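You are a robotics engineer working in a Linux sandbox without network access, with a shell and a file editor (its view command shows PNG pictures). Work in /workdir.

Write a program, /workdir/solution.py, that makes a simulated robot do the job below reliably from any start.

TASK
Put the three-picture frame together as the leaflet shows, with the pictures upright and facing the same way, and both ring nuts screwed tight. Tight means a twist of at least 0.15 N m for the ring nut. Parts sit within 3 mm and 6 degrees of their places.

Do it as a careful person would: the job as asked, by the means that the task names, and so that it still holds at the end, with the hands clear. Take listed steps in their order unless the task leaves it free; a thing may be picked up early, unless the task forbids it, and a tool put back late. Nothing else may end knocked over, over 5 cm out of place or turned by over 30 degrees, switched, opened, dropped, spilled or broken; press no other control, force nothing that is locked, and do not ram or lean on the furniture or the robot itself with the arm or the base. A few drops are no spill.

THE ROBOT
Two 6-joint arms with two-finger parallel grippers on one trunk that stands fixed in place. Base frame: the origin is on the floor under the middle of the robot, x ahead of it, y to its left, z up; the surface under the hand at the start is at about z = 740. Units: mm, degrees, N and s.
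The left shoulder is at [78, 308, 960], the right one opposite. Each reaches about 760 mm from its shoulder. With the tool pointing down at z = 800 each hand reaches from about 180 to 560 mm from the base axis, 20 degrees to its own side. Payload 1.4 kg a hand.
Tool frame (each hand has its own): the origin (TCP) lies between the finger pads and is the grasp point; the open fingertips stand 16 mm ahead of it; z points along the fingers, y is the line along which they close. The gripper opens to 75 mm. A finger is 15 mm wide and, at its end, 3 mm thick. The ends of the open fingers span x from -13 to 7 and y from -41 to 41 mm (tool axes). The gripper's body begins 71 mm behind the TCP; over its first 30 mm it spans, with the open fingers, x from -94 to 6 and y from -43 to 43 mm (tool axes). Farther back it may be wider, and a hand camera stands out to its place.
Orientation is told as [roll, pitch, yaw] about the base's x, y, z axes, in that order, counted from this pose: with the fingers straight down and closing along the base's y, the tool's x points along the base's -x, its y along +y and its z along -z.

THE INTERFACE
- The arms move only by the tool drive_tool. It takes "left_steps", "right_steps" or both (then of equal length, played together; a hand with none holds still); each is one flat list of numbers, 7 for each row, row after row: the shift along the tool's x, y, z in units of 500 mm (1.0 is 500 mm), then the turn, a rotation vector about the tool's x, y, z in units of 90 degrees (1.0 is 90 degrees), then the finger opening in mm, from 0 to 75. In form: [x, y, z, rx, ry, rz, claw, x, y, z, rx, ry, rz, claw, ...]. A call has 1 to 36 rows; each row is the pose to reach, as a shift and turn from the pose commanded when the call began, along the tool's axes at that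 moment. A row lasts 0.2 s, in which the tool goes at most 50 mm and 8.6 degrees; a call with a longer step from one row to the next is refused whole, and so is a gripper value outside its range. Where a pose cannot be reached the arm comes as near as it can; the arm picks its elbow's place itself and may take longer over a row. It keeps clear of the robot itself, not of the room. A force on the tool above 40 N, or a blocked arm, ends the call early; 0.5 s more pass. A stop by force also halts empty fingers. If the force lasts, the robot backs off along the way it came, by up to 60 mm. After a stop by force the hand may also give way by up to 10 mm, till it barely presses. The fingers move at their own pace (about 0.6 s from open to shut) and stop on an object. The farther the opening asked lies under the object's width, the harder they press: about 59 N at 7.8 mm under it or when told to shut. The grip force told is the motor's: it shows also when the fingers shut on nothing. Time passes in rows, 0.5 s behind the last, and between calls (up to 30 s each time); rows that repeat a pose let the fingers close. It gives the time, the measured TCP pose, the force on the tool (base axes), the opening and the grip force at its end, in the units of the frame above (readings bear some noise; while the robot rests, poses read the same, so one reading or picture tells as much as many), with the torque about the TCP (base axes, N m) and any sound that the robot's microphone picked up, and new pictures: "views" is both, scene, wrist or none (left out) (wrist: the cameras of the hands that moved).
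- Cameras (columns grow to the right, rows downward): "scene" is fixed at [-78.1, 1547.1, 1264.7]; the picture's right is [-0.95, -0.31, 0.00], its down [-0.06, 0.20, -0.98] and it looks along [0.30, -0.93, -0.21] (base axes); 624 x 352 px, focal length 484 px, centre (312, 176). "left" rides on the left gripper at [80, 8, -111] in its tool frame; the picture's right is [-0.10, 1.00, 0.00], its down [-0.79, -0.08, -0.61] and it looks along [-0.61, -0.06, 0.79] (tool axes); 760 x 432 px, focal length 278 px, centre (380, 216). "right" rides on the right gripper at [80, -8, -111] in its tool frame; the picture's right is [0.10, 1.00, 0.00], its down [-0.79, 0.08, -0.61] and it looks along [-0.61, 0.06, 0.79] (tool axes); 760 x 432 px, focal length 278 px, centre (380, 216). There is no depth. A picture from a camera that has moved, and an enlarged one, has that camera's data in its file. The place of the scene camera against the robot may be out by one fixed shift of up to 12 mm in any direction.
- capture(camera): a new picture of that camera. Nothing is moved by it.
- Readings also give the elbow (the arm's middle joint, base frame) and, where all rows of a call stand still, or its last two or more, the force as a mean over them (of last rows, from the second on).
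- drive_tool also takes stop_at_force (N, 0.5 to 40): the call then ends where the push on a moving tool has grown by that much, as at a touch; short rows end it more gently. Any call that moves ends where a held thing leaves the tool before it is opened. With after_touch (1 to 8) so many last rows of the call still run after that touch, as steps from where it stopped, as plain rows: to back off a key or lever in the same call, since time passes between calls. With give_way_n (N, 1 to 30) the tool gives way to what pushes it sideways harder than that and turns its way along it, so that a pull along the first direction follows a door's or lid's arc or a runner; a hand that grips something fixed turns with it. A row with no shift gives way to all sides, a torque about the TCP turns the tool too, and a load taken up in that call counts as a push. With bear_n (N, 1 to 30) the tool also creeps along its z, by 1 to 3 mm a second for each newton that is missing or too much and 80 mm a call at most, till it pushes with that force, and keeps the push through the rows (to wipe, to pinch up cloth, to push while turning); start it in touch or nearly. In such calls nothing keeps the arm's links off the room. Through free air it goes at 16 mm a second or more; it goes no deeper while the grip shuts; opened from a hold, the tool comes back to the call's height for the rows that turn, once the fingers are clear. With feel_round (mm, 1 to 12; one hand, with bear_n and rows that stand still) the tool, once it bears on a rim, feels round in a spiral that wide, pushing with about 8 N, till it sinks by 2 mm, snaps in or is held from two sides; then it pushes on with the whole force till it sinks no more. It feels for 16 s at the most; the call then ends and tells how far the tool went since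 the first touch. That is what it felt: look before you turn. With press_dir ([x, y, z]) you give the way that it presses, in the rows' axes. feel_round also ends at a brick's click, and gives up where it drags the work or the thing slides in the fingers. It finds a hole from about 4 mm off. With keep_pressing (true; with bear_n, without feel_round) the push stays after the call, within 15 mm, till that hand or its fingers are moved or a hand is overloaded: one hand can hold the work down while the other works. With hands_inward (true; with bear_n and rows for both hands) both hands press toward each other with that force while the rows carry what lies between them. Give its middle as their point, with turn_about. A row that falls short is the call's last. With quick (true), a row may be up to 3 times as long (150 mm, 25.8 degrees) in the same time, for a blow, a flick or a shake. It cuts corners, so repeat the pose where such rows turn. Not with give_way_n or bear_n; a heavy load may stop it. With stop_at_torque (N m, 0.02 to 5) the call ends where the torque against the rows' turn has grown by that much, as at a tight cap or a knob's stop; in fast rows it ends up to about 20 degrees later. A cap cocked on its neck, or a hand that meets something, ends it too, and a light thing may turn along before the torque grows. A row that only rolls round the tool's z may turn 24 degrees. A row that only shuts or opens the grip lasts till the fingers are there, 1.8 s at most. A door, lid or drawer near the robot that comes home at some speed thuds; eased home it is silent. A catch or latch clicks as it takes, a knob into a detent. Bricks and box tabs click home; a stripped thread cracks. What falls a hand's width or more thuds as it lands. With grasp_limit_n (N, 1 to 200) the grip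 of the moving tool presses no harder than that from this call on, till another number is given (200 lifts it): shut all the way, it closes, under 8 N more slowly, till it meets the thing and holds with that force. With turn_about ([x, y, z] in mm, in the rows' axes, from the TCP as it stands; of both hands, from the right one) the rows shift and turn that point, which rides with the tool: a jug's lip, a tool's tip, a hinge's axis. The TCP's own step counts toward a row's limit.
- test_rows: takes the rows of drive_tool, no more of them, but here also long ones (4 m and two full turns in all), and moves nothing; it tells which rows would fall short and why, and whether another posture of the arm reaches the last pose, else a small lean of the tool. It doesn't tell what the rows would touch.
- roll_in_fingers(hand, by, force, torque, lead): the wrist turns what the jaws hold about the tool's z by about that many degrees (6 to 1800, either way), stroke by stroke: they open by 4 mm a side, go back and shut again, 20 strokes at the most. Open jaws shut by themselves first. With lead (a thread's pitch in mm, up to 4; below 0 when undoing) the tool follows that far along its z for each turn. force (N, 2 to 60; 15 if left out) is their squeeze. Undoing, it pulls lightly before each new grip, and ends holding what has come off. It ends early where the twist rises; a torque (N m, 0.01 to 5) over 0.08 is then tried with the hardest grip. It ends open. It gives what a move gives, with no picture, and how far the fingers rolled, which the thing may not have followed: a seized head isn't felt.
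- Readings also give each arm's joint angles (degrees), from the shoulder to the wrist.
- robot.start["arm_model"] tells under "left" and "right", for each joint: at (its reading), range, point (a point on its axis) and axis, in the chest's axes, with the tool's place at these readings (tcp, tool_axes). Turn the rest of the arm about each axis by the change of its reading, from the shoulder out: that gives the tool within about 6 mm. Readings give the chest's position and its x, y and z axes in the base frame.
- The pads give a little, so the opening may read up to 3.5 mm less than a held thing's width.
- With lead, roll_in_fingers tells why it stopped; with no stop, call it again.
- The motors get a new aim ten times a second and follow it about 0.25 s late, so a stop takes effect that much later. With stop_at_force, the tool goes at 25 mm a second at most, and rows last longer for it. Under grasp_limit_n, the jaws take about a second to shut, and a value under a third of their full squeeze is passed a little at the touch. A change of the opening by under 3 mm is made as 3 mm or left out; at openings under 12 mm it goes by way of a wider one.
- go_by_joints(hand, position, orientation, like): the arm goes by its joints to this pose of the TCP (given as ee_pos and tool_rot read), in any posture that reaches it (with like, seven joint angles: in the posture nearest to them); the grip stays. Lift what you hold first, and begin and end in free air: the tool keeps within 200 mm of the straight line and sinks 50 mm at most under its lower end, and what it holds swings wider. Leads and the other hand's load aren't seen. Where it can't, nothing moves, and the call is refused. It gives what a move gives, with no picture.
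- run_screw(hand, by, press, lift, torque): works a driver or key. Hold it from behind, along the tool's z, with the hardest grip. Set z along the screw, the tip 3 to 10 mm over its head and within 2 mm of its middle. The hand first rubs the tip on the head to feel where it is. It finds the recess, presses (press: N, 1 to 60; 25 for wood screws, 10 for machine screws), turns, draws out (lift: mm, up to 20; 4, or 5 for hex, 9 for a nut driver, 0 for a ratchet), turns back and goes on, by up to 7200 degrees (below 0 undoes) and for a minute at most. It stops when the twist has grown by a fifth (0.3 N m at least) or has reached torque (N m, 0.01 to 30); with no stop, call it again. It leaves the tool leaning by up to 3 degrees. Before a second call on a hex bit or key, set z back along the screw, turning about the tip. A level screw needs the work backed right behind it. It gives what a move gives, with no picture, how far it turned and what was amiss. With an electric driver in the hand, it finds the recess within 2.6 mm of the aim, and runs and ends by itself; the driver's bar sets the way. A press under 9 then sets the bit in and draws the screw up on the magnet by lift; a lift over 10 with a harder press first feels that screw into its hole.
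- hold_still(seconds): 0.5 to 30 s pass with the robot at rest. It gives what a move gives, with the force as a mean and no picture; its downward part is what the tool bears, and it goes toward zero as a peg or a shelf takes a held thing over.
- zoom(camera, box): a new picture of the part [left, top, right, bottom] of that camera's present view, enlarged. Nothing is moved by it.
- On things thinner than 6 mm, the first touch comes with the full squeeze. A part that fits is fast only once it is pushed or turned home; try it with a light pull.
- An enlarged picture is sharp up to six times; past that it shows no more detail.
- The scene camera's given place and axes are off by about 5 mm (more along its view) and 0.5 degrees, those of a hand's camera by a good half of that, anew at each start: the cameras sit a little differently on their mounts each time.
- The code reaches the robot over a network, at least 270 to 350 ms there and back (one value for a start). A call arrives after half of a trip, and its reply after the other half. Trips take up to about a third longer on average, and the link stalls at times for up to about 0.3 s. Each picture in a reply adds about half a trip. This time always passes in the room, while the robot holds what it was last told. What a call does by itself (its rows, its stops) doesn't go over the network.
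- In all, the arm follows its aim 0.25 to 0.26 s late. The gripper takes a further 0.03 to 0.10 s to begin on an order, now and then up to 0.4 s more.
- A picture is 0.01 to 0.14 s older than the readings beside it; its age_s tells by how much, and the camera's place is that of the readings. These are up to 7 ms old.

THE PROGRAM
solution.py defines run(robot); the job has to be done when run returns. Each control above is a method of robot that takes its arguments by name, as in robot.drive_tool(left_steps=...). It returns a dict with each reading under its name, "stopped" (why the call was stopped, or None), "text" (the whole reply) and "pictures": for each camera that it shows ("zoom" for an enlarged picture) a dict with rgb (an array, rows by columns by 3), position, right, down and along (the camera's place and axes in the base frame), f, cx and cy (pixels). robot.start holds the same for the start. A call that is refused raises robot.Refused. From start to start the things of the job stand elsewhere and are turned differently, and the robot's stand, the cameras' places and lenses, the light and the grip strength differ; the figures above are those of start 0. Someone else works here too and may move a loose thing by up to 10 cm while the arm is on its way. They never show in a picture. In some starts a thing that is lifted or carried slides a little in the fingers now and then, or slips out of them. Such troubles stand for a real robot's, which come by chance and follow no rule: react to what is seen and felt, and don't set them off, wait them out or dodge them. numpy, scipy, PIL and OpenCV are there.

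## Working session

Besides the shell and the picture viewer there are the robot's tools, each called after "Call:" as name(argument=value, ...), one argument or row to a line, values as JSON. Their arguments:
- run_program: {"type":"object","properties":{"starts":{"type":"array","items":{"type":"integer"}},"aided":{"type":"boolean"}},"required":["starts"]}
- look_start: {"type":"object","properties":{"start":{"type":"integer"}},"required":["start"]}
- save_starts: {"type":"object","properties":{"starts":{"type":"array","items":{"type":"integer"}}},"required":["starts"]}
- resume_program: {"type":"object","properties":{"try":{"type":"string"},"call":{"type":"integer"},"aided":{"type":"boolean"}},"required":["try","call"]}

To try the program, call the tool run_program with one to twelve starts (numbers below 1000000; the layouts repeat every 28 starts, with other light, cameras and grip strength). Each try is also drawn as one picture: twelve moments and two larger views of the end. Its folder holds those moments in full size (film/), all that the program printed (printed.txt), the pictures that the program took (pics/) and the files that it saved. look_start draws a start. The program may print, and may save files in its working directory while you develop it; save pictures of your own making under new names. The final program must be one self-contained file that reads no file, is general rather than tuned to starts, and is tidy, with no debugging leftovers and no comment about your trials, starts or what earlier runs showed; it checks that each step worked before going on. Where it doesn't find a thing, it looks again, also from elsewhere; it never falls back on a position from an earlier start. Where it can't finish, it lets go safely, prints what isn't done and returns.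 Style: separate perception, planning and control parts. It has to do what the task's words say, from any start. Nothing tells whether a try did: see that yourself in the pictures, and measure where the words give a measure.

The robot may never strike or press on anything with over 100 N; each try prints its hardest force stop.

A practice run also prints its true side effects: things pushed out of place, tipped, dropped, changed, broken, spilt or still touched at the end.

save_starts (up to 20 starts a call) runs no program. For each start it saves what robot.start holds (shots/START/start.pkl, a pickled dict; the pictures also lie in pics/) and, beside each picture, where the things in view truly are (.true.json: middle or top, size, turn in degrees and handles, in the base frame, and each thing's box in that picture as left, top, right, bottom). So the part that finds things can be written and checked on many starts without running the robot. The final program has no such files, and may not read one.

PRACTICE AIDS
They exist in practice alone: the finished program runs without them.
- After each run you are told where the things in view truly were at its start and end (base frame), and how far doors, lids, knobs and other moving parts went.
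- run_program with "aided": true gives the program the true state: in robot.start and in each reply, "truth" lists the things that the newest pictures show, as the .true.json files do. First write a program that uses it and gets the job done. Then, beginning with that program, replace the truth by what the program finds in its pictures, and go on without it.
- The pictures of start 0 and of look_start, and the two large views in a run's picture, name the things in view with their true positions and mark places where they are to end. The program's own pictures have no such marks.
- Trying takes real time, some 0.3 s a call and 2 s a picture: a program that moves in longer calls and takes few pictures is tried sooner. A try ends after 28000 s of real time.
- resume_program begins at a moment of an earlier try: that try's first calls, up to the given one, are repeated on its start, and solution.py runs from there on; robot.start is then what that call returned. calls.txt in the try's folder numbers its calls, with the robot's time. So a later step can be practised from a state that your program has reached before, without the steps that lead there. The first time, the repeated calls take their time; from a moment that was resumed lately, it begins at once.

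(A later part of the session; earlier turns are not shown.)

```bash
cd /workdir && wc -l src/*.py && cat src/p90_job.py
```

```text
    35 src/dev_base.py
     6 src/dev_blind.py
     2 src/dev_blob.py
    19 src/dev_collect.py
    10 src/dev_full.py
    20 src/dev_ik.py
    18 src/dev_j.py
    10 src/dev_lost.py
    11 src/dev_nut.py
    43 src/dev_post.py
     2 src/dev_posts.py
    16 src/dev_probe.py
     6 src/dev_prof.py
    11 src/dev_resume.py
     8 src/dev_survey.py
    10 src/dev_tilt.py
    79 src/dev_truth.py
    55 src/off.py
   231 src/p10_geom.py
   263 src/p20_fit.py
   163 src/p30_parts.py
   122 src/p40_spot.py
   226 src/p50_map.py
   233 src/p60_plan.py
    82 src/p61_grips.py
   161 src/p70_ctrl.py
   269 src/p80_skills.py
   163 src/p85_survey.py
   500 src/p90_job.py
     8 src/p99_run.py
  2782 total
# ======================================================================================================================
# The job
# ======================================================================================================================

PICTURE_PLACES = {"flower": 81.1, "elephant": 0.0, "fish": -81.1}
HOLDER_PLAY = spread(0.35, 0.5, 0.05, 0.03, 0.2, 0.1)
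SEATED = {POST: spread(0.25, 0.25, 0.1, 0.1, 0.1, 1.0), HEAD: spread(0.6, 0.6, 0.15, 0.04, 0.3, 0.2)}
WIGGLES = ((0, 0), (-2, 0), (2, 0), (0, 3), (0, -3), (-2, 3), (-2, -3), (2, 3), (2, -3))
TURNING_FORCE = 30
# The joints' friction makes up as much as 0.15 N m of the twist that is read.
TIGHT_READING, FIRM_READING = 0.35, 0.45
# The hand that puts a part in, the part's kind, its place on the foot rail, and the things that are seen with it.
Goal = namedtuple("Goal", "hand kind place others")


class Assembly(Surveyor):
    """The steps of the leaflet."""

    def __init__(self, robot):
        super().__init__(robot)
        self.foot, self.holder, self.goal = None, None, None

    def steps(self):
        """What is to be done, in order. The first nut waits just over the head rail, so that it does not lever the
        rail's other end up."""
        return [("finding the parts", self.take_stock),
                *[(f"post {k + 1}", partial(self.set_post, SOCKETS[socket])) for k, socket in enumerate((1, 0, 2, 3))],
                *[(f"picture {k + 1}", self.set_card) for k in range(3)],
                ("the head rail", self.set_head),
                ("putting on the right ring nut", partial(self.set_nut, -ROD)),
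                ("running down the right ring nut", partial(self.screw, -ROD, False)),
                ("putting on the left ring nut", partial(self.set_nut, ROD)),
                ("tightening the left ring nut", partial(self.screw, ROD, True)),
                ("tightening the right ring nut", partial(self.screw, -ROD, True))]

    def attempt(self, step):
        """Does a step, and starts it again after trouble; tells whether it was done."""
        self.goal = None
        for count in range(10):
            try:
                if not (count and self.recover(keep=count % 2)):
                    step()
                return True
            except (Trouble, ValueError) as trouble:
                print(f"Trouble: {trouble}.")
                note('TROUBLE c%d' % CALLS[0], trouble)
        return False

    def recover(self, keep):
        """Brings the hands clear and the map up to date. With `keep`, what is still in the fingers stays there.
        Tells whether the part has turned out to be in its place."""
        thing = self.held()
        if thing and self.goal and self.off_goal(thing)[0] < 4:
            self.world.remove(thing)
            thing = None
        for hand in sorted(self.hands, key=lambda hand: len(self.planner.load(hand))):
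            if not thing or thing.carrier is not hand:
                self.arms[hand].set_jaws(np.clip(hand.opening + 15, 40, WIDEST) if self.arms[hand].jaws < 20 else self.arms[hand].jaws, grasp_limit_n=200)
            self.arms[hand].centre /= 2
            self.world.jolted(hand)
            self.draw_clear(hand)
        if thing:
            self.park(self.other(thing.carrier))
        if thing and (keep or self.caught(thing)):
            self.check_hold(thing)
            return False
        if thing:
            self.put_away(thing)
        for hand in self.hands:
            self.park(hand)
            self.world.distrust(hand)
        if self.goal and self.goal.kind in self.missing() and self.settled():
            return True
        if self.foot:
            self.survey()
        if self.foot and tilt_of(self.foot.place) > 3:
            self.stand_up()
        return False

    def stand_up(self):
        """Takes a frame that has tipped by its head rail, and seats it in its holder again."""
        head = self.at(HEAD, 0)
        upright = self.holder.pose @ head.place
        move = self.planner.next_move(head, head_grips(), [upright], (), self.shunned)
        self.approach(move.hand, head, move.grip)
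        arm, tool = self.arms[move.hand], inv(head.pose) @ move.hand.pose
        arm.set_jaws(0, 2)
        arm.glide(*(shift(z=np.array([1.0, -3])) @ upright @ tool), pace=3, learn=0)
        note('stood up', offset(upright @ tool, move.hand.pose), LOG[-1]['F'], truth_of('head rail', upright[:3, 3]))
        arm.set_jaws(move.grip.opening)
        arm.glide(move.hand.pose @ shift(z=-40), pace=10, learn=0)
        self.bumped(move.hand)

    def put_away(self, thing):
        """Puts a held thing down on a free spot, or else where it was taken."""
        rest = LYING if thing.kind is NUT and tilt_of(self.home) > 45 else np.eye(4)
        spots = self.spots(thing, rest) if thing.kind in (POST, NUT) else []
        try:
            self.check_hold(thing)
            self.put_down(thing, self.planner.easiest(thing, self.move.grip, [self.home, *spots], 0), self.move.grip.opening)
        except Trouble:
            if not thing.carrier:
                raise
            self.put_back(thing, self.move.grip.opening)

    def leave(self):
        """Lets go of everything and takes the hands out of the way."""
        for _ in range(2):
            try:
                thing = self.held()
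                for hand in self.hands:
                    if self.arms[hand].jaws < 20 and not (thing and thing.carrier is hand):
                        self.arms[hand].set_jaws(60)
                    self.draw_clear(hand)
                if thing and self.caught(thing):
                    self.let_go(thing, self.move.grip.opening)
                elif thing:
                    self.put_away(thing)
                for hand in self.hands:
                    self.park(hand)
                return
            except Trouble as trouble:
                print(f"Trouble: {trouble}.")

    def part(self, kind):
        """The loose things of a kind; only the one in the fingers if there is one."""
        things = self.loose(kind)
        if not things:
            raise Trouble(f"no {kind.name} is to be seen")
        return [thing for thing in things if thing.carrier] or things

    def at(self, kind, y):
        """The part of a kind that sits in the frame at this y; None if there is none."""
        return next((thing for thing in self.every(kind) if thing.carrier is self.foot and abs(thing.place[1, 3] - y) < 15), None)

    def take_stock(self):
        for hand in self.hands:
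            self.park(hand)
            self.calibrate(hand)
        self.survey()
        if not self.every(FOOT):
            raise Trouble("the foot rail is not to be seen")
        foot = self.every(FOOT)[0]
        for hand in self.hands:
            for slant in (0.7, 0.1):
                side = SENSE[hand.side]
                self.go(hand, self.planner.viewpoint(hand, foot.pose[:3, 3] - (0, 60 * side, 0), 260, (0.5, slant * side, -1)))
                self.eyes[hand].fit(self.eyes[hand].shoot(), foot)
            self.park(hand)
        self.foot, self.holder = foot, self.every(HOLDER)[0]
        self.world.hand_over(self.holder, None)
        self.world.put(foot, np.eye(4), HOLDER_PLAY, self.holder)
        report(self)

    def spots(self, thing, rest=np.eye(4)):
        """Free places, near the holder and in the trays, where a thing may be put down to take it anew."""
        places = [self.foot.pose @ shift(x, y, TABLE - RAIL_TOP) for x, y in ((-105, -70), (-105, 0), (-105, 70), (110, 0))]
        places += [tray.pose @ shift(x, y, 5) for tray in self.every(TRAY) if tray.pose[1, 3] > 0 for x, y in ((20, 5), (110, 5))]
        along, step = (range(-140, 141, 35), 180) if thing.kind is HEAD else ((0,), 45)
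        free = self.planner.clearance(stack(places), lattice(0, along, 36, 32), [thing]) > 0
        spots = [place @ turn(2, yaw) @ rest for place in stack(places)[free] for yaw in range(0, 360, step)]
        return [spot for spot in spots if self.planner.clearance(spot[None], thing.kind.balls, [thing])[0] > 1]

    def bumped(self, hand):
        """After a touch on the frame, which has some play in its holder."""
        self.world.jolted(hand)
        self.world.put(self.foot, np.eye(4), HOLDER_PLAY, self.holder)

    def watch(self, thing, place, frames, others, sights=()):
        """Sets up two views of the place on the frame where a held thing is to go in: the holding hand's and one
        across it, or else the free hand's along two sights. Returns a function that looks from them."""
        hand, watcher = thing.carrier, self.other(thing.carrier)
        self.goal = Goal(hand, thing.kind, place, others)
        frames = [apply(self.foot.pose, corners_of(box)) for box in frames]
        point, lookouts = np.mean(frames, (0, 1)), [] if sights else [Lookout(hand, None)]
        across, before = unit(np.cross(point - hand.camera[:3, 3], EZ)), None
        for wanted in sights or [np.array([across, -across]) - 0.4 * EZ]:
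            for room in (18, 45):
                with suppress(Trouble):
                    joints = self.planner.viewpoint(watcher, frames, 270 if sights else 230, wanted, room, before)
                    self.go(watcher, joints)
                    lookouts.append(Lookout(watcher, joints))
                    note('  view', unit(point - hand.camera[:3, 3]), point - watcher.camera[:3, 3], 'q', hand.joints)
                    break
            shot, before = self.eyes[watcher].shoot(), point - watcher.camera[:3, 3]
            for body in others:
                self.eyes[watcher].fit(shot, body)
        shot = self.eyes[hand].shoot()
        for body in others:
            self.eyes[hand].fit(shot, body)
        return partial(self.check_hold, thing, *others, lookouts=lookouts, frames=frames)

    def off_goal(self, thing):
        """How many mm and degrees a part is from the place that it is being put in."""
        miss = offset(self.foot.pose @ self.goal.place, thing.pose)
        return np.linalg.norm(miss[:3]), np.abs(miss[3:]).max()

    def settled(self, *sights):
        """Looks for the part at the place that it was to go in, from one side after another; it is left on the map if
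        it is there. A sight of None is the view from where the hand is."""
        hand, kind, place, others = self.goal
        doubt = spread(0.2, 0.2, 1, 2, 2, 10) if kind is NUT else spread(0.8, 0.8, 2.5, 0.7, 0.7, 3)
        thing, found = self.world.add(kind, place, doubt, self.foot), False
        try:
            for wanted in (*sights, (1, 0.5, -0.7), (1, -0.5, -0.7), (1, 0, -0.3)):
                if wanted:
                    self.park(self.other(hand))
                    self.go(hand, self.planner.viewpoint(hand, apply(self.foot.pose @ place, kind.middle), 240, wanted, 35))
                    self.eyes[hand].fit(self.eyes[hand].shoot(), self.foot)
                self.world.put(thing, place, doubt, self.foot)
                found = self.look(hand, thing, *others) and all(np.less(self.off_goal(thing), (3, 90 if kind is NUT else 4)))
                note('SETTLED', kind.name, found, offset(place, thing.place), truth_of(NAMES[kind.name], apply(thing.pose, kind.middle)))
                if found:
                    break
        finally:
            if not found:
                self.world.remove(thing)
            elif kind in SEATED:
                self.world.put(thing, place, SEATED[kind], self.foot)
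        return found

    def release(self, thing, opening):
        """Lets go of a part, and checks that it has settled in its place."""
        self.let_go(thing, opening)
        self.world.remove(thing)
        if not self.settled(None):
            raise Trouble(f"the {thing.kind.name} has not settled in its place")

    def set_post(self, y):
        """Tips a post so that a corner dips into the socket, slides that into the socket's corner, and rights it."""
        foot, outer = self.foot, abs(y) > 100
        grips = post_grips(outer)
        hovering = stack([np.eye(4), shift(z=20) @ turn(1, -6), shift(z=20) @ turn(1, 6)])
        seats = [foot.pose @ shift(0, y, -SOCKET_DEPTH) @ hovering @ turn(2, yaw) for yaw in (0, 180)]
        loose = self.part(POST)
        costs = [self.planner.next_move(post, grips, seats, (), self.shunned).cost for post in loose]
        post = loose[np.argmin(np.minimum(costs, 2) + [np.linalg.norm(post.pose[:3, 3] - seats[0][0, :3, 3]) / 1000 for post in loose])]
        if tilt_of(post.pose) > 45:
            rest = LYING_POSTS[round(abs(post.pose[2, 1]))]
            move = self.fetch(post, lying_post_grips(), self.spots(post), self.spots(post, rest))
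            self.put_down(post, move.place, move.grip.opening)
        move = self.fetch(post, grips, seats, self.spots(post))
        hand, facing = move.hand, turn(2, 0 if (inv(foot.pose) @ move.place)[0, 0] > 0 else 180)
        seat = shift(0, y, -SOCKET_DEPTH) @ facing
        side = -np.sign(y) if outer else SENSE[hand.side]
        corner = np.array([10, 9 * side, 0])

        def tipped(dx, dy, height, tilt=6):
            return shift(dx, y + side * dy, height) @ pose(corner) @ turn(1, tilt) @ turn(0, -side * tilt) @ pose(-corner) @ facing

        def press(*stroke):
            self.lower(post, foot, [tipped(*step) for step in stroke], apply(facing, corner))
            note('    corner', stroke[-1], corner_at(), offset(foot.pose @ seat, post.pose)[3:], np.array(LOG[-1]['F']))

        def corner_at():
            return (apply(inv(foot.pose) @ post.pose @ facing, corner) - corner - (0, y, 0)) * (1, side, 1)

        self.carry(post, foot.pose @ shift(z=28) @ tipped(-3, -3, 0))
        look = self.watch(post, seat, [((-12, y - 25, -10), (12, y + 25, 75))], [foot])
        for _ in range(5):
            self.peck(post, foot, tipped(-3, -3, 0), apply(facing, [corner]), look, (1.3, 1.3), 4)
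            push = np.full(2, 2.0)
            for _ in range(3):
                press((*push, corner_at()[2] - 2.5))
                if corner_at()[2] < -3.5 or corner_at()[:2].max() > 3.5 or corner_at()[:2].min() > -0.3:
                    break
                push += 3 * (corner_at()[:2] < -0.3)
            if corner_at()[:2].max() < 3.5:
                press((*push, -8, 3))
                press((*push / 2, -12, 0), (0, 0, -13, 0))
            self.bumped(hand)
            look()
            note('  seen', offset(foot.pose @ seat, post.pose))
            if offset(foot.pose @ seat, post.pose)[2] < 3.5:
                break
            self.arms[hand].glide(shift(z=22) @ hand.pose, pace=8, learn=0)
        else:
            raise Trouble("the post does not go into its socket")
        self.release(post, 29 if outer and move.grip.width < 19 else move.grip.opening)

    def sway(self, post):
        """Posts stand loosely in their sockets; one that is touched may lean."""
        upright = next(shift(0, y, -SOCKET_DEPTH) for y in SOCKETS if self.at(POST, y) is post)
        self.world.put(post, upright @ turn(2, 0 if post.place[0, 0] > 0 else 180), spread(0.25, 0.25, 0.1, 2.5, 2.5, 1.0), self.foot)

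    def set_card(self):
        """Leads the nearest picture into the grooves where the leaflet has it, and lets it slide home."""
        card = min(self.part(CARD), key=lambda card: card.pose[0, 3])
        wanting = [name for name, y in PICTURE_PLACES.items() if not self.at(CARD, y)]
        y = PICTURE_PLACES[min(wanting, key=lambda name: abs(wrap(card.hue - ART_HUES[name])))]
        foot, top, posts = self.foot, POST_HEIGHT - SOCKET_DEPTH, [self.at(POST, s) for s in SOCKETS if abs(s - y) < 45]
        move = self.fetch(card, card_grips(), [foot.pose @ shift(0, y, np.array([top - 22, top + 12]))])
        corners = np.array([(0, -35, 0), (0, 35, 0)], float)

        def sunk():
            """How deep the higher corner is between the posts; nought if an edge is not in line with its groove."""
            self.bumped(move.hand)
            for post in posts:
                self.sway(post)
            look()
            gaps = []
            for post in posts:
                edge = apply(inv(post.pose) @ card.pose, [(0, 35 * np.sign(post.place[1, 3] - y), z) for z in (0, 70)])
                gaps.append(edge[0] + (edge[1] - edge[0]) * (POST_HEIGHT - edge[0, 2]) / (edge[1, 2] - edge[0, 2]))
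                gaps[-1][2] = edge[0, 2] - POST_HEIGHT
            note('  grooves', *gaps, *[offset(foot.pose, p.pose @ turn(2, 0 if p.place[0, 0] > 0 else 180))[3:5] for p in posts])
            return -np.max(gaps, 0)[2] * np.all(np.abs(gaps)[:, :2] < (5, 8.2))

        self.carry(card, foot.pose @ shift(0, y, top + 24))
        look = self.watch(card, shift(y=y), [((-10, y - 50, top - 30), (10, y + 50, top + 70))], [foot, *posts])
        for tries in range(8):
            look()
            a, b = (apply(inv(foot.pose) @ post.pose, (0, 0, POST_HEIGHT)) for post in posts)
            mouth = shift(*(a + b)[:2] / 2, top) @ turn(2, np.degrees(np.arctan2(a[0] - b[0], b[1] - a[1])))
            note('  mouth', a, b)
            rate = self.peck(card, foot, mouth, corners, look, (0.5, 0.4), 4.5, tries)
            depth = sunk()
            if 0.3 < depth < 3:
                self.arms[move.hand].dip(4 * rate)
                depth = sunk()
            if depth >= 3:
                self.lower(card, foot, [shift(0, y, top - 19)])
                if sunk() > 8:
                    break
            self.lower(card, foot, [shift(0, y, top + 20)], pace=8)
            self.world.loosen(card, spread(0, 0, 0, 0, 0, 2))
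        else:
            raise Trouble("the picture does not go into the grooves")
        note('card in', offset(foot.pose @ shift(0, y, 0), card.pose))
        for post in posts:
            self.sway(post)
        self.release(card, move.grip.opening)

    def set_head(self):
        foot, head = self.foot, self.part(HEAD)[0]
        move = self.fetch(head, head_grips(), [foot.pose @ shift(z=np.array([70, 120])) @ turn(2, yaw) for yaw in (0, 180)], self.spots(head))
        hand, facing = move.hand, turn(2, 0 if (inv(foot.pose) @ move.place)[0, 0] > 0 else 180)
        side, holes = -SENSE[hand.side], np.array([(0, -ROD, 0), (0, ROD, 0)])

        def height():
            self.bumped(hand)
            look()
            note('  ends', *(apply(inv(foot.pose) @ head.pose @ facing, holes) - holes))
            return apply(inv(foot.pose) @ head.pose, holes)[:, 2].max()

        def press(top, level, stroke, wiggles):
            """Pushes the rail down from `top` toward `level`, a little aside where it sticks; returns its height."""
            for dx, dy in wiggles:
                if top > level:
                    self.lower(head, foot, [shift(dx, dy, z) @ facing for z in stroke])
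                    top = height()
            return top

        self.carry(head, foot.pose @ shift(z=ROD_TOP + 25) @ facing)
        self.look(hand, head)
        look = self.watch(head, shift(z=HEAD_SEAT) @ facing, [((-17, y - 25, 0), (17, y + 25, 125)) for y in (-125, 125)],
                          [foot], [(1, 0.7 * side, -0.5), (-0.35, side, -0.6)])
        self.world.loosen(head, spread(0, 12, 0, 0, 0, 0))
        look()
        for tries in range(8):
            self.peck(head, foot, shift(z=ROD_TOP) @ facing, holes, look, (0.9, 0.7), 9, tries)
            top = height()
            if top < ROD_TOP - 1.7:
                top = press(top, 89, (92, 82), WIGGLES[:2])
            if top <= 89:
                break
            self.lower(head, foot, [shift(z=ROD_TOP + 20) @ facing], pace=8)
        else:
            raise Trouble("the head rail does not go onto the rods")
        if press(top, HEAD_SEAT + 1.7, (82, 65), WIGGLES) > HEAD_SEAT + 1.7:
            raise Trouble("the head rail does not go down onto the posts")
        self.release(head, move.grip.opening)

    def set_nut(self, y):
        """Slips a nut over the tip of a rod, as far as the thread, where it stays by itself."""
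        foot, top = self.foot, shift(0, y, ROD_TOP)
        goals = [foot.pose @ top @ shift(z=np.array([-5, 12])) @ turn(2, yaw) for yaw in range(0, 360, 20)]
        nut = min(self.part(NUT), key=lambda nut: nut.pose[0, 3])
        if nut.carrier is None:
            nut = self.inspect(nut)
        lying = tilt_of(nut.pose) > 45
        grips, spots = (lying_nut_grips(), self.spots(nut, LYING)) if lying else (standing_nut_grips(), self.spots(nut))
        for bearable in (2.2, 2.4, 2.8):
            if not lying or nut.carrier or self.planner.next_move(nut, grips, goals, spots, self.shunned).cost < bearable:
                break
            self.drag(nut, grips)
            nut = self.inspect(nut)
        move = self.fetch(nut, grips, goals, spots)
        hand, mouth = move.hand, top @ turn(2, yaw_of(inv(foot.pose) @ move.place))

        def sunk():
            self.bumped(hand)
            look()
            note('  nut at', offset(foot.pose @ mouth, nut.pose))
            miss = (inv(foot.pose @ top) @ nut.pose)[:3, 3]
            return np.hypot(*miss[:2]), -miss[2]

        self.carry(nut, foot.pose @ shift(z=25) @ mouth)
        perch = shift(z=THREAD_START - ROD_TOP) @ mouth
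        look = self.watch(nut, perch, [((-12, y - 18, 55), (12, y + 18, 140))], [foot, *self.every(HEAD)])
        for tries in range(8):
            rate = self.peck(nut, foot, mouth, np.zeros((1, 3)), look, (0.6, 0.6), 5, tries)
            aside, depth = sunk()
            # If the thread has caught the nut after all, a short lift shows it; a long one would take the frame along.
            for push, enough in ((3.5, 3.8), (6, 3.8), (9, 3.0), (-6, 3.0), (12, 3.0)):
                if 0.4 < depth < enough and aside < 1 + 0.6 * depth:
                    self.arms[hand].dip(push * rate)
                    aside, depth = sunk()
            if aside < 3.5 and depth > 3.0:
                break
            self.lower(nut, foot, [shift(z=16) @ mouth])
        else:
            raise Trouble("the ring nut does not go onto the rod")
        self.release(nut, move.grip.opening)

    def best_swing(self, nut):
        """The hand, the grip and the yaws, clockwise, of the longest easy stroke about a nut's axis."""
        axis, yaws, options = pose(nut.pose[:3, 3]), np.arange(270.0, -271, -5), []
        for hand, lean in itertools.product(self.hands, (10, 15, 20, 25, 30, 35)):
            tools = shift(z=np.array([3.0, -8]))[:, None] @ axis @ turn(2, yaws) @ turning_grip(0, lean).tool
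            easy = yaws[strain(hand.joints_for(tools)).max(0) < 0.4]
            for run in np.split(easy, np.flatnonzero(np.diff(easy) < -5) + 1):
                options.append((min(len(run) * 5, 185) - 2.5 * lean, hand, turning_grip(0, lean), run[max(0, len(run) - 37) // 2:][:37]))
        return max(options, key=lambda option: option[0])[1:]

    def screw(self, y, tighten):
        """Runs a nut down stroke by stroke, till it is just over the head rail or, with `tighten`, till it is tight."""
        foot, nut = self.foot, self.at(NUT, y)
        hand, grip, yaws = self.best_swing(nut)
        arm, eye = self.arms[hand], self.eyes[hand]
        note('swing', hand.side, yaws[0], yaws[-1], 180 - tilt_of(grip.tool))

        def tools(yaws):
            return foot.pose @ shift(0, y, nut.place[2, 3]) @ turn(2, yaws) @ grip.tool

        def swing(start, end, learn=0.0):
            way = np.linspace(start, end, int(abs(end - start) / 5) + 1)
            return arm.follow(hand.joints_for(tools(way)), learn)[hand.side + "_moment"][2]

        def look(turned=0.0):
            shot = eye.shoot(apply(foot.pose, lattice((-12, 12), (y - 20, y + 20), (70, 130))))
            for body in (foot, *self.every(HEAD)):
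                eye.fit(shot, body)
            place, supports = shift(0, y, nut.place[2, 3] + turned * THREAD_PITCH / 360) @ turn(2, yaw_of(nut.place) + turned), {}
            for slip, give in itertools.product((0, 45, -45, 90), (0.4, 2.0)):
                if max(supports.values(), default=0) < 0.7:
                    self.world.put(nut, place @ turn(2, slip), spread(0.25, 0.25, give, 0.7, 0.7, 18), foot)
                    fit = eye.trial(shot, nut)
                    supports[slip, give] = fit.support * fit.found
            slip, give = max(supports, key=supports.get)
            self.world.put(nut, place @ turn(2, slip), spread(0.25, 0.25, give, 0.7, 0.7, 18), foot)
            if not eye.fit(shot, nut).found:
                raise Trouble("the ring nut is not seen on its rod")
            note('  nut z %.2f' % nut.place[2, 3], 'slip %.0f' % yaw_of(inv(place) @ nut.place), len(supports), truth_of('ring nut', nut.pose[:3, 3]), truth_of('head rail', nut.pose[:3, 3]))

        def stroke(yaw, free):
            """Turns the nut by its `free` degrees and, to tighten it, on by small steps till it is firm or the grip
            gives. Returns the yaw reached and the highest twist read."""
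            end, twists = yaws[-1] if tighten else max(yaw - free, yaws[-1]), [0.0]
            arm.set_jaws(0, grasp_limit_n=200 if tighten and yaw - free > end else TURNING_FORCE)
            while yaw > end and hand.opening > 12 and twists[-1] < FIRM_READING:
                aim = max(yaw - max(free, 10), end)
                try:
                    twists.append(swing(yaw - 5, aim))
                    note('    twist', aim, twists[-1], hand.opening)
                except Trouble:
                    aim = min(yaws[np.abs(hand.joints_for(tools(yaws), loosely=True) - hand.joints).max(1).argmin()], yaw - 5)
                yaw, free = aim, free - (yaw - aim)
                if max(twists) >= max(TIGHT_READING, twists[-1] + 0.08):
                    break
            arm.set_jaws(grip.opening)
            self.bumped(hand)
            return yaw, max(twists)

        self.park(self.other(hand))
        arm.set_jaws(grip.opening, 1)
        middle, yaw = yaws[len(yaws) // 2], yaws[0]
        self.go(hand, hand.joints_for(tools(middle) @ shift(z=-45)))
        for back in (15, 0):
            look()
            arm.glide(tools(middle) @ shift(z=-back), learn=0.7)
        swing(middle, yaw, 0.4)
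        look()
        for _ in range(45):
            start, free = yaws[0], 5 * np.floor((nut.place[2, 3] - HEAD_TOP - 0.8) / THREAD_PITCH * 72)
            if free < 35 and not tighten:
                break
            if tighten and free < start - yaws[-1]:     # the fingers would slip off the ring's edges, so they go past them
                start = yaws[np.argmax(np.abs(wrap(yaw_of(nut.place) + 75 - yaws[:-4], 180)) < 40)]
            if start != yaw:
                swing(yaw, start, 0.4)
            yaw, twist = stroke(start, free)
            look(yaw - start)
            if nut.place[2, 3] < HEAD_TOP + 1.5 and twist >= TIGHT_READING:
                break
        else:
            raise Trouble("the ring nut does not run down its rod")
        swing(yaw, middle)
        arm.glide(tools(middle) @ shift(z=-45), pace=10, learn=0)
        arm.set_jaws(grip.opening, 1, grasp_limit_n=200)
```

```bash
cd /workdir && cat src/p60_plan.py src/p70_ctrl.py
```

```text
# ======================================================================================================================
# Planning: clearance, routes and viewpoints
# ======================================================================================================================

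class Trouble(Exception):
    """A step cannot go on as planned."""


# The tool's pose on a thing, the thing's width there, the opening to come with, and how awkward the grip is. Only a
# `final` grip can bring the thing to its goal. The fingers go `sink` mm lower than told, and may touch the kinds `brush`.
Grip = namedtuple("Grip", "tool width opening cost sink final brush", defaults=[0.0, True, ()])
Move = namedtuple("Move", "cost hand grip place final")

TRUNK = np.array([((-300, -440, 0), (160, 440, 880)), ((-300, -380, 0), (115, 380, 1100))], float)
# By the number of the link: boxes that enclose an arm, and balls that stand for its forearm and its wrist's motors.
ARM_BOXES = {1: np.array([((-45, -45, -45), (45, 45, 309))], float), 2: np.array([((-45, -45, -45), (290, 45, 105))], float),
             3: np.array([((-40, -38, -112), (108, 38, -36))], float),
             6: np.array([((-94, -62, -260), (110, 62, -50)), ((-60, -50, -50), (8, 50, 16))], float)}
ARM_BALLS = {2: np.array([(x, 0, 55, 45) for x in (60, 130, 190, 245)], float), 3: np.array([(73, 0, -74, 46)], float)}


def box_distance(points, boxes):
    """How far points lie outside the nearest box; below zero inside one."""
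    flat = np.ascontiguousarray(points.reshape(-1, 3).T)[:, None]
    beyond = np.maximum(boxes[:, 0].T[..., None] - flat, flat - boxes[:, 1].T[..., None])
    return (np.linalg.norm(np.maximum(beyond, 0), axis=0) + np.minimum(beyond.max(0), 0)).min(0).reshape(points.shape[:-1])


def strain(q):
    """How near a posture is to a straight elbow or to the end of a joint's range; infinite where there is none."""
    room = np.minimum(q - JOINT_RANGES[0], JOINT_RANGES[1] - q) / (15, 15, 45, 15, 15, 12)
    return np.nan_to_num(np.square(np.maximum(1 - room, 0)).sum(-1), nan=np.inf)


def stance(thing):
    """The pose that grips are counted from. A lying nut may have rolled about its axis, but the fingers stay level."""
    T = thing.pose
    return T @ turn(2, np.degrees(np.arctan2(-T[2, 1], -T[2, 0]))) if thing.kind is NUT and tilt_of(T) > 45 else T


def joint_path(side, corners, length=32.0, degrees=6.0):
    """Joint angles, row by row, along straight joint-space legs; the tool starts and stops softly."""
    fine = np.concatenate([np.linspace(a, b, 40)[bool(k):] for k, (a, b) in enumerate(zip(corners, corners[1:]))])
    steps = offset(tool_at(side, fine[:-1]), tool_at(side, fine[1:]))
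    rows = np.r_[0, np.cumsum(np.maximum(np.linalg.norm(steps[:, :3], axis=1) / length, np.linalg.norm(steps[:, 3:], axis=1) / degrees))]
    pace = np.ones(int(rows[-1]) + 3)
    pace[[0, -1]], pace[[1, -2]] = 0.3, 0.7
    marks = np.cumsum(pace) / pace.sum() * rows[-1]
    return np.stack([np.interp(marks, rows, column) for column in fine.T], 1)


class Planner:
    """Finds poses and routes that are within reach and clear of everything on the map."""
    DETOUR = 0.45

    def __init__(self, world):
        self.world = world

    def clearance(self, T, balls, but=()):
        """For each pose, the gap between balls that ride on it and the table and the things. What a hand holds
        is about to move, and counts as larger."""
        points = np.ascontiguousarray(apply(T, balls[:, :3]).reshape(-1, 3).T)
        gap, radii = points[2] - TABLE + FLOOR_GIVE, np.resize(balls[:, 3], points.shape[1])
        for thing in self.world.things:
            if thing not in but:
                back, kind = inv(thing.pose), thing.kind
                local = back[:3, :3] @ points + back[:3, 3:]
                near = (np.abs(local - kind.middle[:, None]) - kind.half[:, None]).max(0) < radii + 65
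                if near.any():
                    gap[near] = np.minimum(gap[near], box_distance(local[:, near].T, kind.bounds) - 25 * isinstance(thing.carrier, Hand))
        return (gap - radii).reshape(*T.shape[:-2], -1).min(-1)

    def arm_clearance(self, hand, q, but=()):
        poses = hand.links(q)
        return np.min([self.clearance(poses[..., k, :, :], balls, but) for k, balls in ARM_BALLS.items()], 0)

    def load(self, hand):
        return [thing for thing in self.world.things if thing.carrier is hand]

    def bulk(self, hand):
        """The balls of a hand and of what it carries."""
        loads = [np.c_[apply(thing.place, thing.kind.balls[:, :3]), thing.kind.balls[:, 3]] for thing in self.load(hand)]
        return np.concatenate([gripper_balls(hand.opening)] + loads)

    def room(self, hand, q):
        """For each posture, the gap between the things and an arm with what it carries."""
        return np.minimum(self.clearance(hand.tool_at(q), self.bulk(hand), self.load(hand)), self.arm_clearance(hand, q, self.load(hand)))

    def elbow_room(self, hand, q):
        """The same for the gap to the rest of the robot."""
        poses, balls = hand.links(q), {6: self.bulk(hand)[::3], **ARM_BALLS}
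        points = np.concatenate([apply(poses[:, k], some[:, :3]) for k, some in balls.items()], 1)
        other = next(other for other in self.world.hands.values() if other is not hand)
        theirs = other.links(other.joints)
        gaps = [box_distance(apply(inv(theirs[k]), points), boxes) for k, boxes in ARM_BOXES.items()] + [box_distance(points, TRUNK)]
        gaps[-1][:, len(balls[6]):] = np.inf
        return (np.min(gaps, 0) - np.concatenate(list(balls.values()))[:, 3]).min(1)

    def raised(self, hand, q, height):
        """Postures that take the tool straight up, and draw it in toward the shoulder where it has to be."""
        T = tool_at(hand.side, q)
        inward = unit((shoulder(hand.side) - T[:3, 3]) * (1, 1, 0))
        for drawn in (0, 0.3, 0.6, 1.0):
            way = joints_for(hand.side, pose(np.outer(np.linspace(0, height, 1 + height // 25), drawn * inward + EZ)) @ T)
            if np.isfinite(way).all():
                return [q, *way[1:]]
        return [q]

    def route(self, hand, goal):
        """Joint angles that lead to the posture `goal`, over the things if the straight way is not clear."""
        if not np.isfinite(goal).all():
            raise Trouble(f"the {hand.side} arm cannot reach")
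        start, options = hand.joints, []
        ends = np.minimum(self.room(hand, np.array([start, goal])), 20)
        apart = min(self.elbow_room(hand, start[None])[0] - 2, 15)
        for first, last in sorted(itertools.product((0, 50, 100, 150), repeat=2), key=sum):
            corners = self.raised(hand, start, first) + self.raised(hand, goal, last)[::-1]
            probe = joint_path(hand.side, corners, 8.0, 3.0)
            poses = hand.tool_at(probe)
            aside = [np.linalg.norm(poses[:, :2, 3] - poses[k, :2, 3], axis=1) + np.abs(probe - probe[k])[:, 4:].max(1) for k in (0, -1)]
            wanted = np.minimum(np.minimum(ends[0] + 0.3 * aside[0], ends[1] + 0.3 * aside[1]) - 2, 20) - 20 * (aside[0] < 5)
            short = max((wanted - self.room(hand, probe)).max(), (apart - self.elbow_room(hand, probe[::3])).max())
            if short <= 0:
                return joint_path(hand.side, corners)
            options.append((short, corners))
        short, corners = min(options, key=lambda option: option[0])
        note('ROUTE short', short)
        if short > 10:
            raise Trouble(f"the {hand.side} arm has no clear way")
        return joint_path(hand.side, corners)

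    def viewpoint(self, hand, points, distance, wanted, room=25.0, unlike=None):
        """A posture in which the camera sees some points past the fingers, looking along `wanted` if it can, and
        well away from the direction `unlike`."""
        points = np.reshape(points, (-1, 3))
        middle, ray = points.mean(0), unit(np.array([-0.36, 0, 1]))
        azimuth = np.degrees(np.arctan2(*(middle - shoulder(hand.side))[1::-1]))
        swing, lean, roll, far = lattice(range(-90, 91, 30), range(-10, 71, 10), range(-90, 91, 30), (1.0, 1.25, 1.6)).T
        R = turn(2, azimuth + swing) @ turn(1, -lean) @ turn(2, roll) @ FINGERS_DOWN
        poses = pose(middle) @ R @ pose(-hand.mount[:3, 3] - np.outer(distance * far, ray))
        q, seen = hand.joints_for(poses), apply(inv(poses @ hand.mount), points)
        lost = hidden(seen.reshape(-1, 3), [(inv(hand.mount), gripper_boxes(hand.opening), 2.0)]).reshape(len(poses), -1)
        lost |= (np.abs(seen[..., :2]) > seen[..., 2:] * (1.3, 0.73)).any(-1)
        cost = 0.5 * strain(q) + np.abs(q - hand.joints).max(1) / 150 + 2 * (far - 1) + 4 * lost.mean(1)
        sights = R[:, :3, :3] @ ray
        cost += 3 * (1 - (sights @ unit(np.atleast_2d(wanted)).T).max(1))
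        if unlike is not None:
            cost += 30 * np.maximum(sights @ unit(unlike) - 0.9, 0)
        screens = [(hand.camera @ place, boxes, grow) for place, boxes, grow in self.world.blockers(hand, hand)]
        order = np.argsort(cost)[:np.isfinite(cost).sum()]
        for some in (order[k:k + 60] for k in range(0, len(order), 60)):
            for k in some[(self.room(hand, q[some]) > room) & (self.elbow_room(hand, q[some]) > 40)]:
                back = inv(poses[k] @ hand.mount)
                sight = apply(back, [middle])
                if not hidden(sight - 30 * unit(sight), [(back @ T, boxes, grow) for T, boxes, grow in screens])[0]:
                    return q[k]
        raise Trouble(f"the {hand.side} camera cannot be brought there")

    def effort(self, hand, places, grips, but=(), gap=3.0):
        """How awkward each grip is on a thing at these places (the first is where it is taken or let go), with the
        hand's way in and way up; infinite where it is impossible."""
        tools = stack([places])[None] @ stack([grip.tool for grip in grips])[:, None]
        ways = np.concatenate([tools[:, :1] @ shift(z=-45), tools, shift(z=25) @ tools[:, -1:]], 1)
        q = hand.joints_for(ways)
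        strains = strain(q)
        cost = strains.mean(1) + 3 * strains[:, 1:-1].max(1)
        sorts = [(grip.opening, grip.width, grip.brush) for grip in grips]
        for sort in {sort for sort, value in zip(sorts, cost) if np.isfinite(value)}:
            some = np.isfinite(cost) & [other == sort for other in sorts]
            wide, narrow = gripper_balls(sort[0]), gripper_balls(sort[1] + 6)
            ignored = [*but, *(thing for thing in self.world.things if thing.kind in sort[2])]
            room = np.c_[self.clearance(ways[some, :2], wide, ignored), self.clearance(ways[some, 1:], narrow, ignored),
                         self.arm_clearance(hand, q[some], but) - 8,
                         (box_distance(apply(ways[some], wide[:, :3]), TRUNK) - wide[:, 3]).min(-1) - 12].min(1)
            cost[some] += np.where(room < gap, np.inf, 0.2 * np.exp((gap - np.maximum(room, gap)) / 5))
        return cost

    def next_move(self, thing, grips, goals, spots=(), shunned=()):
        """The first move on the easiest way to one of the goals, by way of spots on the table where that is needed:
        the cost of the whole way, the hand, the grip, and where to put the thing. Tool poses near the shunned
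        ones have failed before."""
        hands = list(self.world.hands.values())
        own = [thing] + [rider for rider in self.world.things if rider.carrier is thing]

        def efforts(places, but):
            return np.array([[self.effort(hand, place, grips, but) for hand in hands] for place in places])

        def prices(place):
            tools = place @ stack([grip.tool for grip in grips])
            return np.array([grip.cost for grip in grips]) + sum(0.5 * np.exp(-np.square(offset(tool, tools) / 20).sum(1)) for tool in shunned)

        here = efforts([stance(thing)], [thing])[0] + prices(stance(thing))
        keep = [k for k, grip in enumerate(grips) if grip.final or k in np.argsort(here.min(0))[:12]]
        grips, here = [grips[k] for k in keep], here[:, keep]
        barred = np.array([0 if grip.final else np.inf for grip in grips])
        places, there, rest = list(goals), efforts(goals, own) + barred, np.zeros(len(goals))
        if (here + there).min() > self.DETOUR and len(spots):
            places, there = places + list(spots), np.concatenate([there, efforts(spots, own)])
            rest = np.r_[rest, np.full(len(spots), np.inf)]
            retake = there[len(goals):] + np.array([prices(spot) for spot in spots])[:, None] + barred + self.DETOUR
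            for _ in range(3):
                rest[len(goals):] = (retake + (there + rest[:, None, None]).min(0)).min((1, 2))
        total = here + there + rest[:, None, None]
        place, hand, grip = np.unravel_index(total.argmin(), total.shape)
        return Move(total.min(), hands[hand], grips[grip], stack([places[place]])[0], place < len(goals))

    def best_drag(self, nut, grips, length=55.0):
        """The hand, the hook and the level way that leave a lying nut, trailing by its ring, easiest to grip."""
        hands, hooks, options = list(self.world.hands.values()), ring_hooks(), []
        rest = pose(apply(LYING, RING) * (-1, -1, 0)) @ LYING
        ground, outline = stance(nut) @ inv(rest), ring_of(ring_of(circle(12, 16), 4), 0)
        for heading in range(0, 360, 30):
            way = length * turn(2, heading)[:3, 0]
            path = pose(np.outer(np.linspace(0, 1, 20), way))
            trailing = pose(ground[:3, 3] + 0.9 * way) @ turn(2, heading) @ rest
            after = min((self.effort(hand, trailing, grips, [nut]) + [grip.cost for grip in grips]).min() for hand in hands)
            rubbing = np.mean(self.clearance(path @ ground, outline, [nut]) < 0)
            for hand in hands:
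                costs = self.effort(hand, path[::6] @ stance(nut), hooks, [nut], 1.0) + [hook.cost for hook in hooks]
                options.append((costs.min() + min(after, 3) + 5 * rubbing, hand, hooks[costs.argmin()], way))
                note('   drag', heading, hand.side, costs.min(), after, rubbing, 180 - tilt_of(nut.pose @ hooks[costs.argmin()].tool))
        cost, hand, hook, way = min(options, key=lambda option: option[0])
        if not np.isfinite(cost):
            raise Trouble("the ring nut is out of reach")
        return hand, hook, way

    def easiest(self, thing, grip, places, costs):
        """The easiest of some places, which have their own costs, for a thing as it has come to lie in the fingers."""
        grip = grip._replace(tool=inv(thing.place))
        efforts = [self.effort(thing.carrier, place, [grip], [thing], 1.0)[0] for place in places]
        return stack([places[np.argmin(np.minimum(efforts, 3) + costs)]])[0]


# ======================================================================================================================
# Control: the link to the robot, and arms that make up for their own friction
# ======================================================================================================================

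class Link:
    """Makes the calls, and hands every reading on to the map."""

    def __init__(self, robot, world):
        self.robot, self.world = robot, world
        self.read(robot.start)

    def call(self, control, **arguments):
        try:
            reply = getattr(self.robot, control)(**arguments)
        except self.robot.Refused as refusal:
            raise Trouble(f"{control} was refused: {refusal}") from refusal
        self.read(reply)
        return reply

    def read(self, reply):
        for side, hand in self.world.hands.items():
            if side + "_ee_pos" not in reply:
                continue
            q = np.delete(np.array(reply[side + "_joint angles"], float), 2)
            tool = pose(reply[side + "_ee_pos"], Rotation.from_euler("xyz", reply[side + "_tool_rot"], degrees=True).as_matrix())
            J = joint_jacobian(side, q)
            q += np.linalg.solve(J.T @ J + 0.5 * np.eye(6), J.T @ offset(tool_at(side, q), tool @ FINGERS_DOWN))
            if hand.reading is not None:
                hand.play = np.clip(hand.play - (q - hand.reading) / 0.15, -1, 1)
                self.world.moved(hand, np.abs(q - hand.reading).max())
            hand.reading, hand.opening = q, float(reply[side + "_grip_width"])


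class Arm:
    """Moves one hand. A joint stops short of its command by a lag that depends on the way it last went;
    the commands lead by that lag, which is learned as the arm moves."""
    FRICTION = np.array([0.38, 0.8, 0.68, 0.42, 0.42, 0.4])
    CREEP_GAIN = np.array([0.3, 0.3, 0.3, 1, 1, 0.7])

    def __init__(self, link, hand):
        self.link, self.hand, self.side = link, hand, hand.side
        self.commanded, self.jaws = None, WIDEST
        self.centre, self.band = np.zeros(6), self.FRICTION.copy()
        self.synchronise()

    def synchronise(self):
        """Gives the arm an absolute command, so that the rows that follow start from a known pose."""
        q = np.clip(self.hand.reading + self.centre, *JOINT_RANGES)
        self.commanded, tool = tool_at(self.side, self.hand.reading), tool_at(self.side, q)
        angles = Rotation.from_matrix((tool @ inv(FINGERS_DOWN))[:3, :3]).as_euler("xyz", degrees=True)
        with suppress(Trouble):
            self.link.call("go_by_joints", hand=self.side, position=tool[:3, 3].tolist(), orientation=angles.tolist(), like=np.insert(q, 2, 0).tolist())
            self.commanded = tool

    def send(self, poses, jaws=None, **options):
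        """Commands these poses, a row each. Any stop is trouble, unless it only tells that something shifted in the
        jaws as they moved."""
        standing, self.jaws = jaws is not None, self.jaws if jaws is None else float(jaws)
        poses = stepped(stack([self.commanded, poses]), 45, 8)
        while len(poses):
            rows = np.c_[offset(self.commanded, poses) / (500, 500, 500, 90, 90, 90), np.full(len(poses), self.jaws)][:36]
            rows = rows[np.maximum.accumulate(np.linalg.norm(rows[:, 3:6], axis=1)) < 1.9]
            reply = self.link.call("drive_tool", **{self.side + "_steps": rows.ravel().tolist()}, **options)
            self.commanded, poses = poses[len(rows) - 1], poses[len(rows):]
            astray = np.linalg.norm(self.commanded[:3, 3] - tool_at(self.side, self.hand.reading)[:3, 3]) > 35
            if reply["stopped"] or astray:
                self.synchronise()
                if not standing:
                    raise Trouble(f"the {self.side} arm was stopped: {reply['stopped'] or 'it fell short'}")
                return self.link.call("drive_tool", **{self.side + "_steps": [0, 0, 0, 0, 0, 0, self.jaws] * 3})
        return reply

    def follow(self, path, learn=0.4, **options):
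        """Takes the joints along a path. Where nothing is in the way, the share `learn` of the miss corrects the lag,
        and so does the creeping of joints that were to stay still."""
        hand, path = self.hand, np.asarray(path, float)
        if not np.isfinite(path).all():
            raise Trouble(f"the {self.side} arm cannot reach")
        anchor = start = hand.joints
        way, run, aims = np.zeros(6), np.zeros(6), []
        for q in path:
            going = np.abs(q - anchor) > np.where(way == np.sign(q - anchor), 0.0, 0.03)
            turned = going & (np.sign(q - anchor) != way)
            run = np.where(turned, 0, run) + going * np.abs(q - anchor)
            way, anchor = np.where(going, np.sign(q - anchor), way), np.where(going, q, anchor)
            aims.append(anchor + way * self.band * np.interp(run, (0, 0.1, 0.8, 2), (0.2, 0.62, 0.8, 1)))
        reply = self.send(tool_at(self.side, np.array(aims) + self.centre), **options)
        hand.play = np.where(run > 1.0, -way, hand.play)
        short = learn * np.clip(anchor - hand.joints, -1, 1) * (run > 0.5)
        crept = np.clip(hand.joints - start, -1, 1) * (run == 0) * (learn > 0)
        self.centre = np.clip(self.centre + 0.8 * short - self.CREEP_GAIN * (crept + 0.3 * self.band * np.clip(crept / 0.2, -1, 1) ** 3), -1.8, 1.8)
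        self.band = np.clip(self.band + 0.2 * short * way, 0.6 * self.FRICTION, 1.5 * self.FRICTION)
        return reply

    def glide(self, *goals, pace=6.0, about=(0, 0, 0), **options):
        """Goes through the tool poses on straight lines for the tool's point `about`, by `pace` mm a row.
        A wrist joint that would only stick and slip is held still, and the big joints make up for it."""
        hand, point = self.hand, pose(about)
        poses = stepped(stack([hand.pose, *goals]) @ point, pace, min(0.6 * pace, 5.0)) @ inv(point)
        path = np.clip(hand.joints_for(poses, loosely=True), *JOINT_RANGES)
        if np.abs(offset(poses, hand.tool_at(path))).max() > 8:
            raise Trouble(f"the {self.side} arm cannot reach")
        still = (np.abs(path - hand.joints).max(0) < 0.55) & (np.arange(6) > 2)
        J = (adjoint(inv(point)) @ joint_jacobian(self.side, hand.joints))[:3]
        withheld = (path - hand.joints) * still
        path = path - withheld + np.pad(withheld @ np.linalg.solve(J[:, :3], J).T, ((0, 0), (0, 3)))
        return self.follow(path, **options)

    def trim(self, step):
        """Turns some joints by small angles. Each swings out first, so that it always comes in from the same side."""
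        out = -np.array([1.2, 1.8, 1.8, 2, 2, 2.5]) * (step != 0)
        self.follow(self.hand.joints + step + np.outer((0.7, 1, 1, 0.75, 0.5, 0.3, 0.15, 0.05, 0), out), learn=0.45)

    def dip(self, degrees):
        """Lowers the tool by the shoulder alone: the other joints stay stuck, so the way is known exactly."""
        self.follow(self.hand.joints + np.outer((0.6, 1), degrees * np.eye(6)[1]), learn=0)

    def set_jaws(self, opening, rows=3, **options):
        return self.send(stack([self.commanded] * rows), opening, **options)


class Eye:
    """Takes pictures with one hand's camera and corrects the map by them."""

    def __init__(self, link, hand):
        self.link, self.world, self.hand = link, link.world, hand
        first = Shot(link.robot.start["pictures"][hand.side])
        self.focal, self.size = first.f, first.size

    def shoot(self, points=None, margin=12.0):
        """The whole picture, or the closest enlargement that shows these points with a margin in mm."""
        if points is not None:
            seen = apply(inv(self.hand.camera), np.reshape(points, (-1, 3)))
            pixels = self.focal * seen[:, :2] / np.maximum(seen[:, 2:], 1) + self.size / 2
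            rim = self.focal * margin / max(seen[:, 2].min(), 50)
            half = self.size / 2 * max(1 / 6, ((np.ptp(pixels, axis=0) + 2 * rim) / self.size).max())
            if half[0] < 0.42 * self.size[0]:
                middle = np.clip((pixels.min(0) + pixels.max(0)) / 2, half, self.size - half)
                reply = self.link.call("zoom", camera=self.hand.side, box=np.r_[middle - half, middle + half].tolist())
                return Shot(reply["pictures"]["zoom"])
        return Shot(self.link.call("capture", camera=self.hand.side)["pictures"][self.hand.side])

    def trial(self, shot, body, shape=None):
        """Fits a thing where it is expected. The fit agrees if enough of the outline lies there, and the thing
        counts as found if enough of it shows as well."""
        seen, _, doubt = self.world.expect(body, self.hand)
        shape = shape or body.kind.shape
        fit = fit_shape(shape, seen, shot, self.world.blockers(self.hand, body), doubt + shape.error)
        step = offset(seen, fit.seen)
        fit.agrees = fit.support > max(0.55, 0.95 - 0.05 * fit.pieces) and step @ np.linalg.solve(doubt + shape.error, step) < 60
        fit.found = fit.agrees and fit.pieces >= 8
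        return fit

    def fit(self, shot, body, shape=None):
        """Fits a thing, and corrects the map if the fit agrees."""
        fit = self.trial(shot, body, shape)
        if fit.agrees:
            self.world.saw(body, self.hand, fit, (shape or body.kind.shape).error)
        return fit
```

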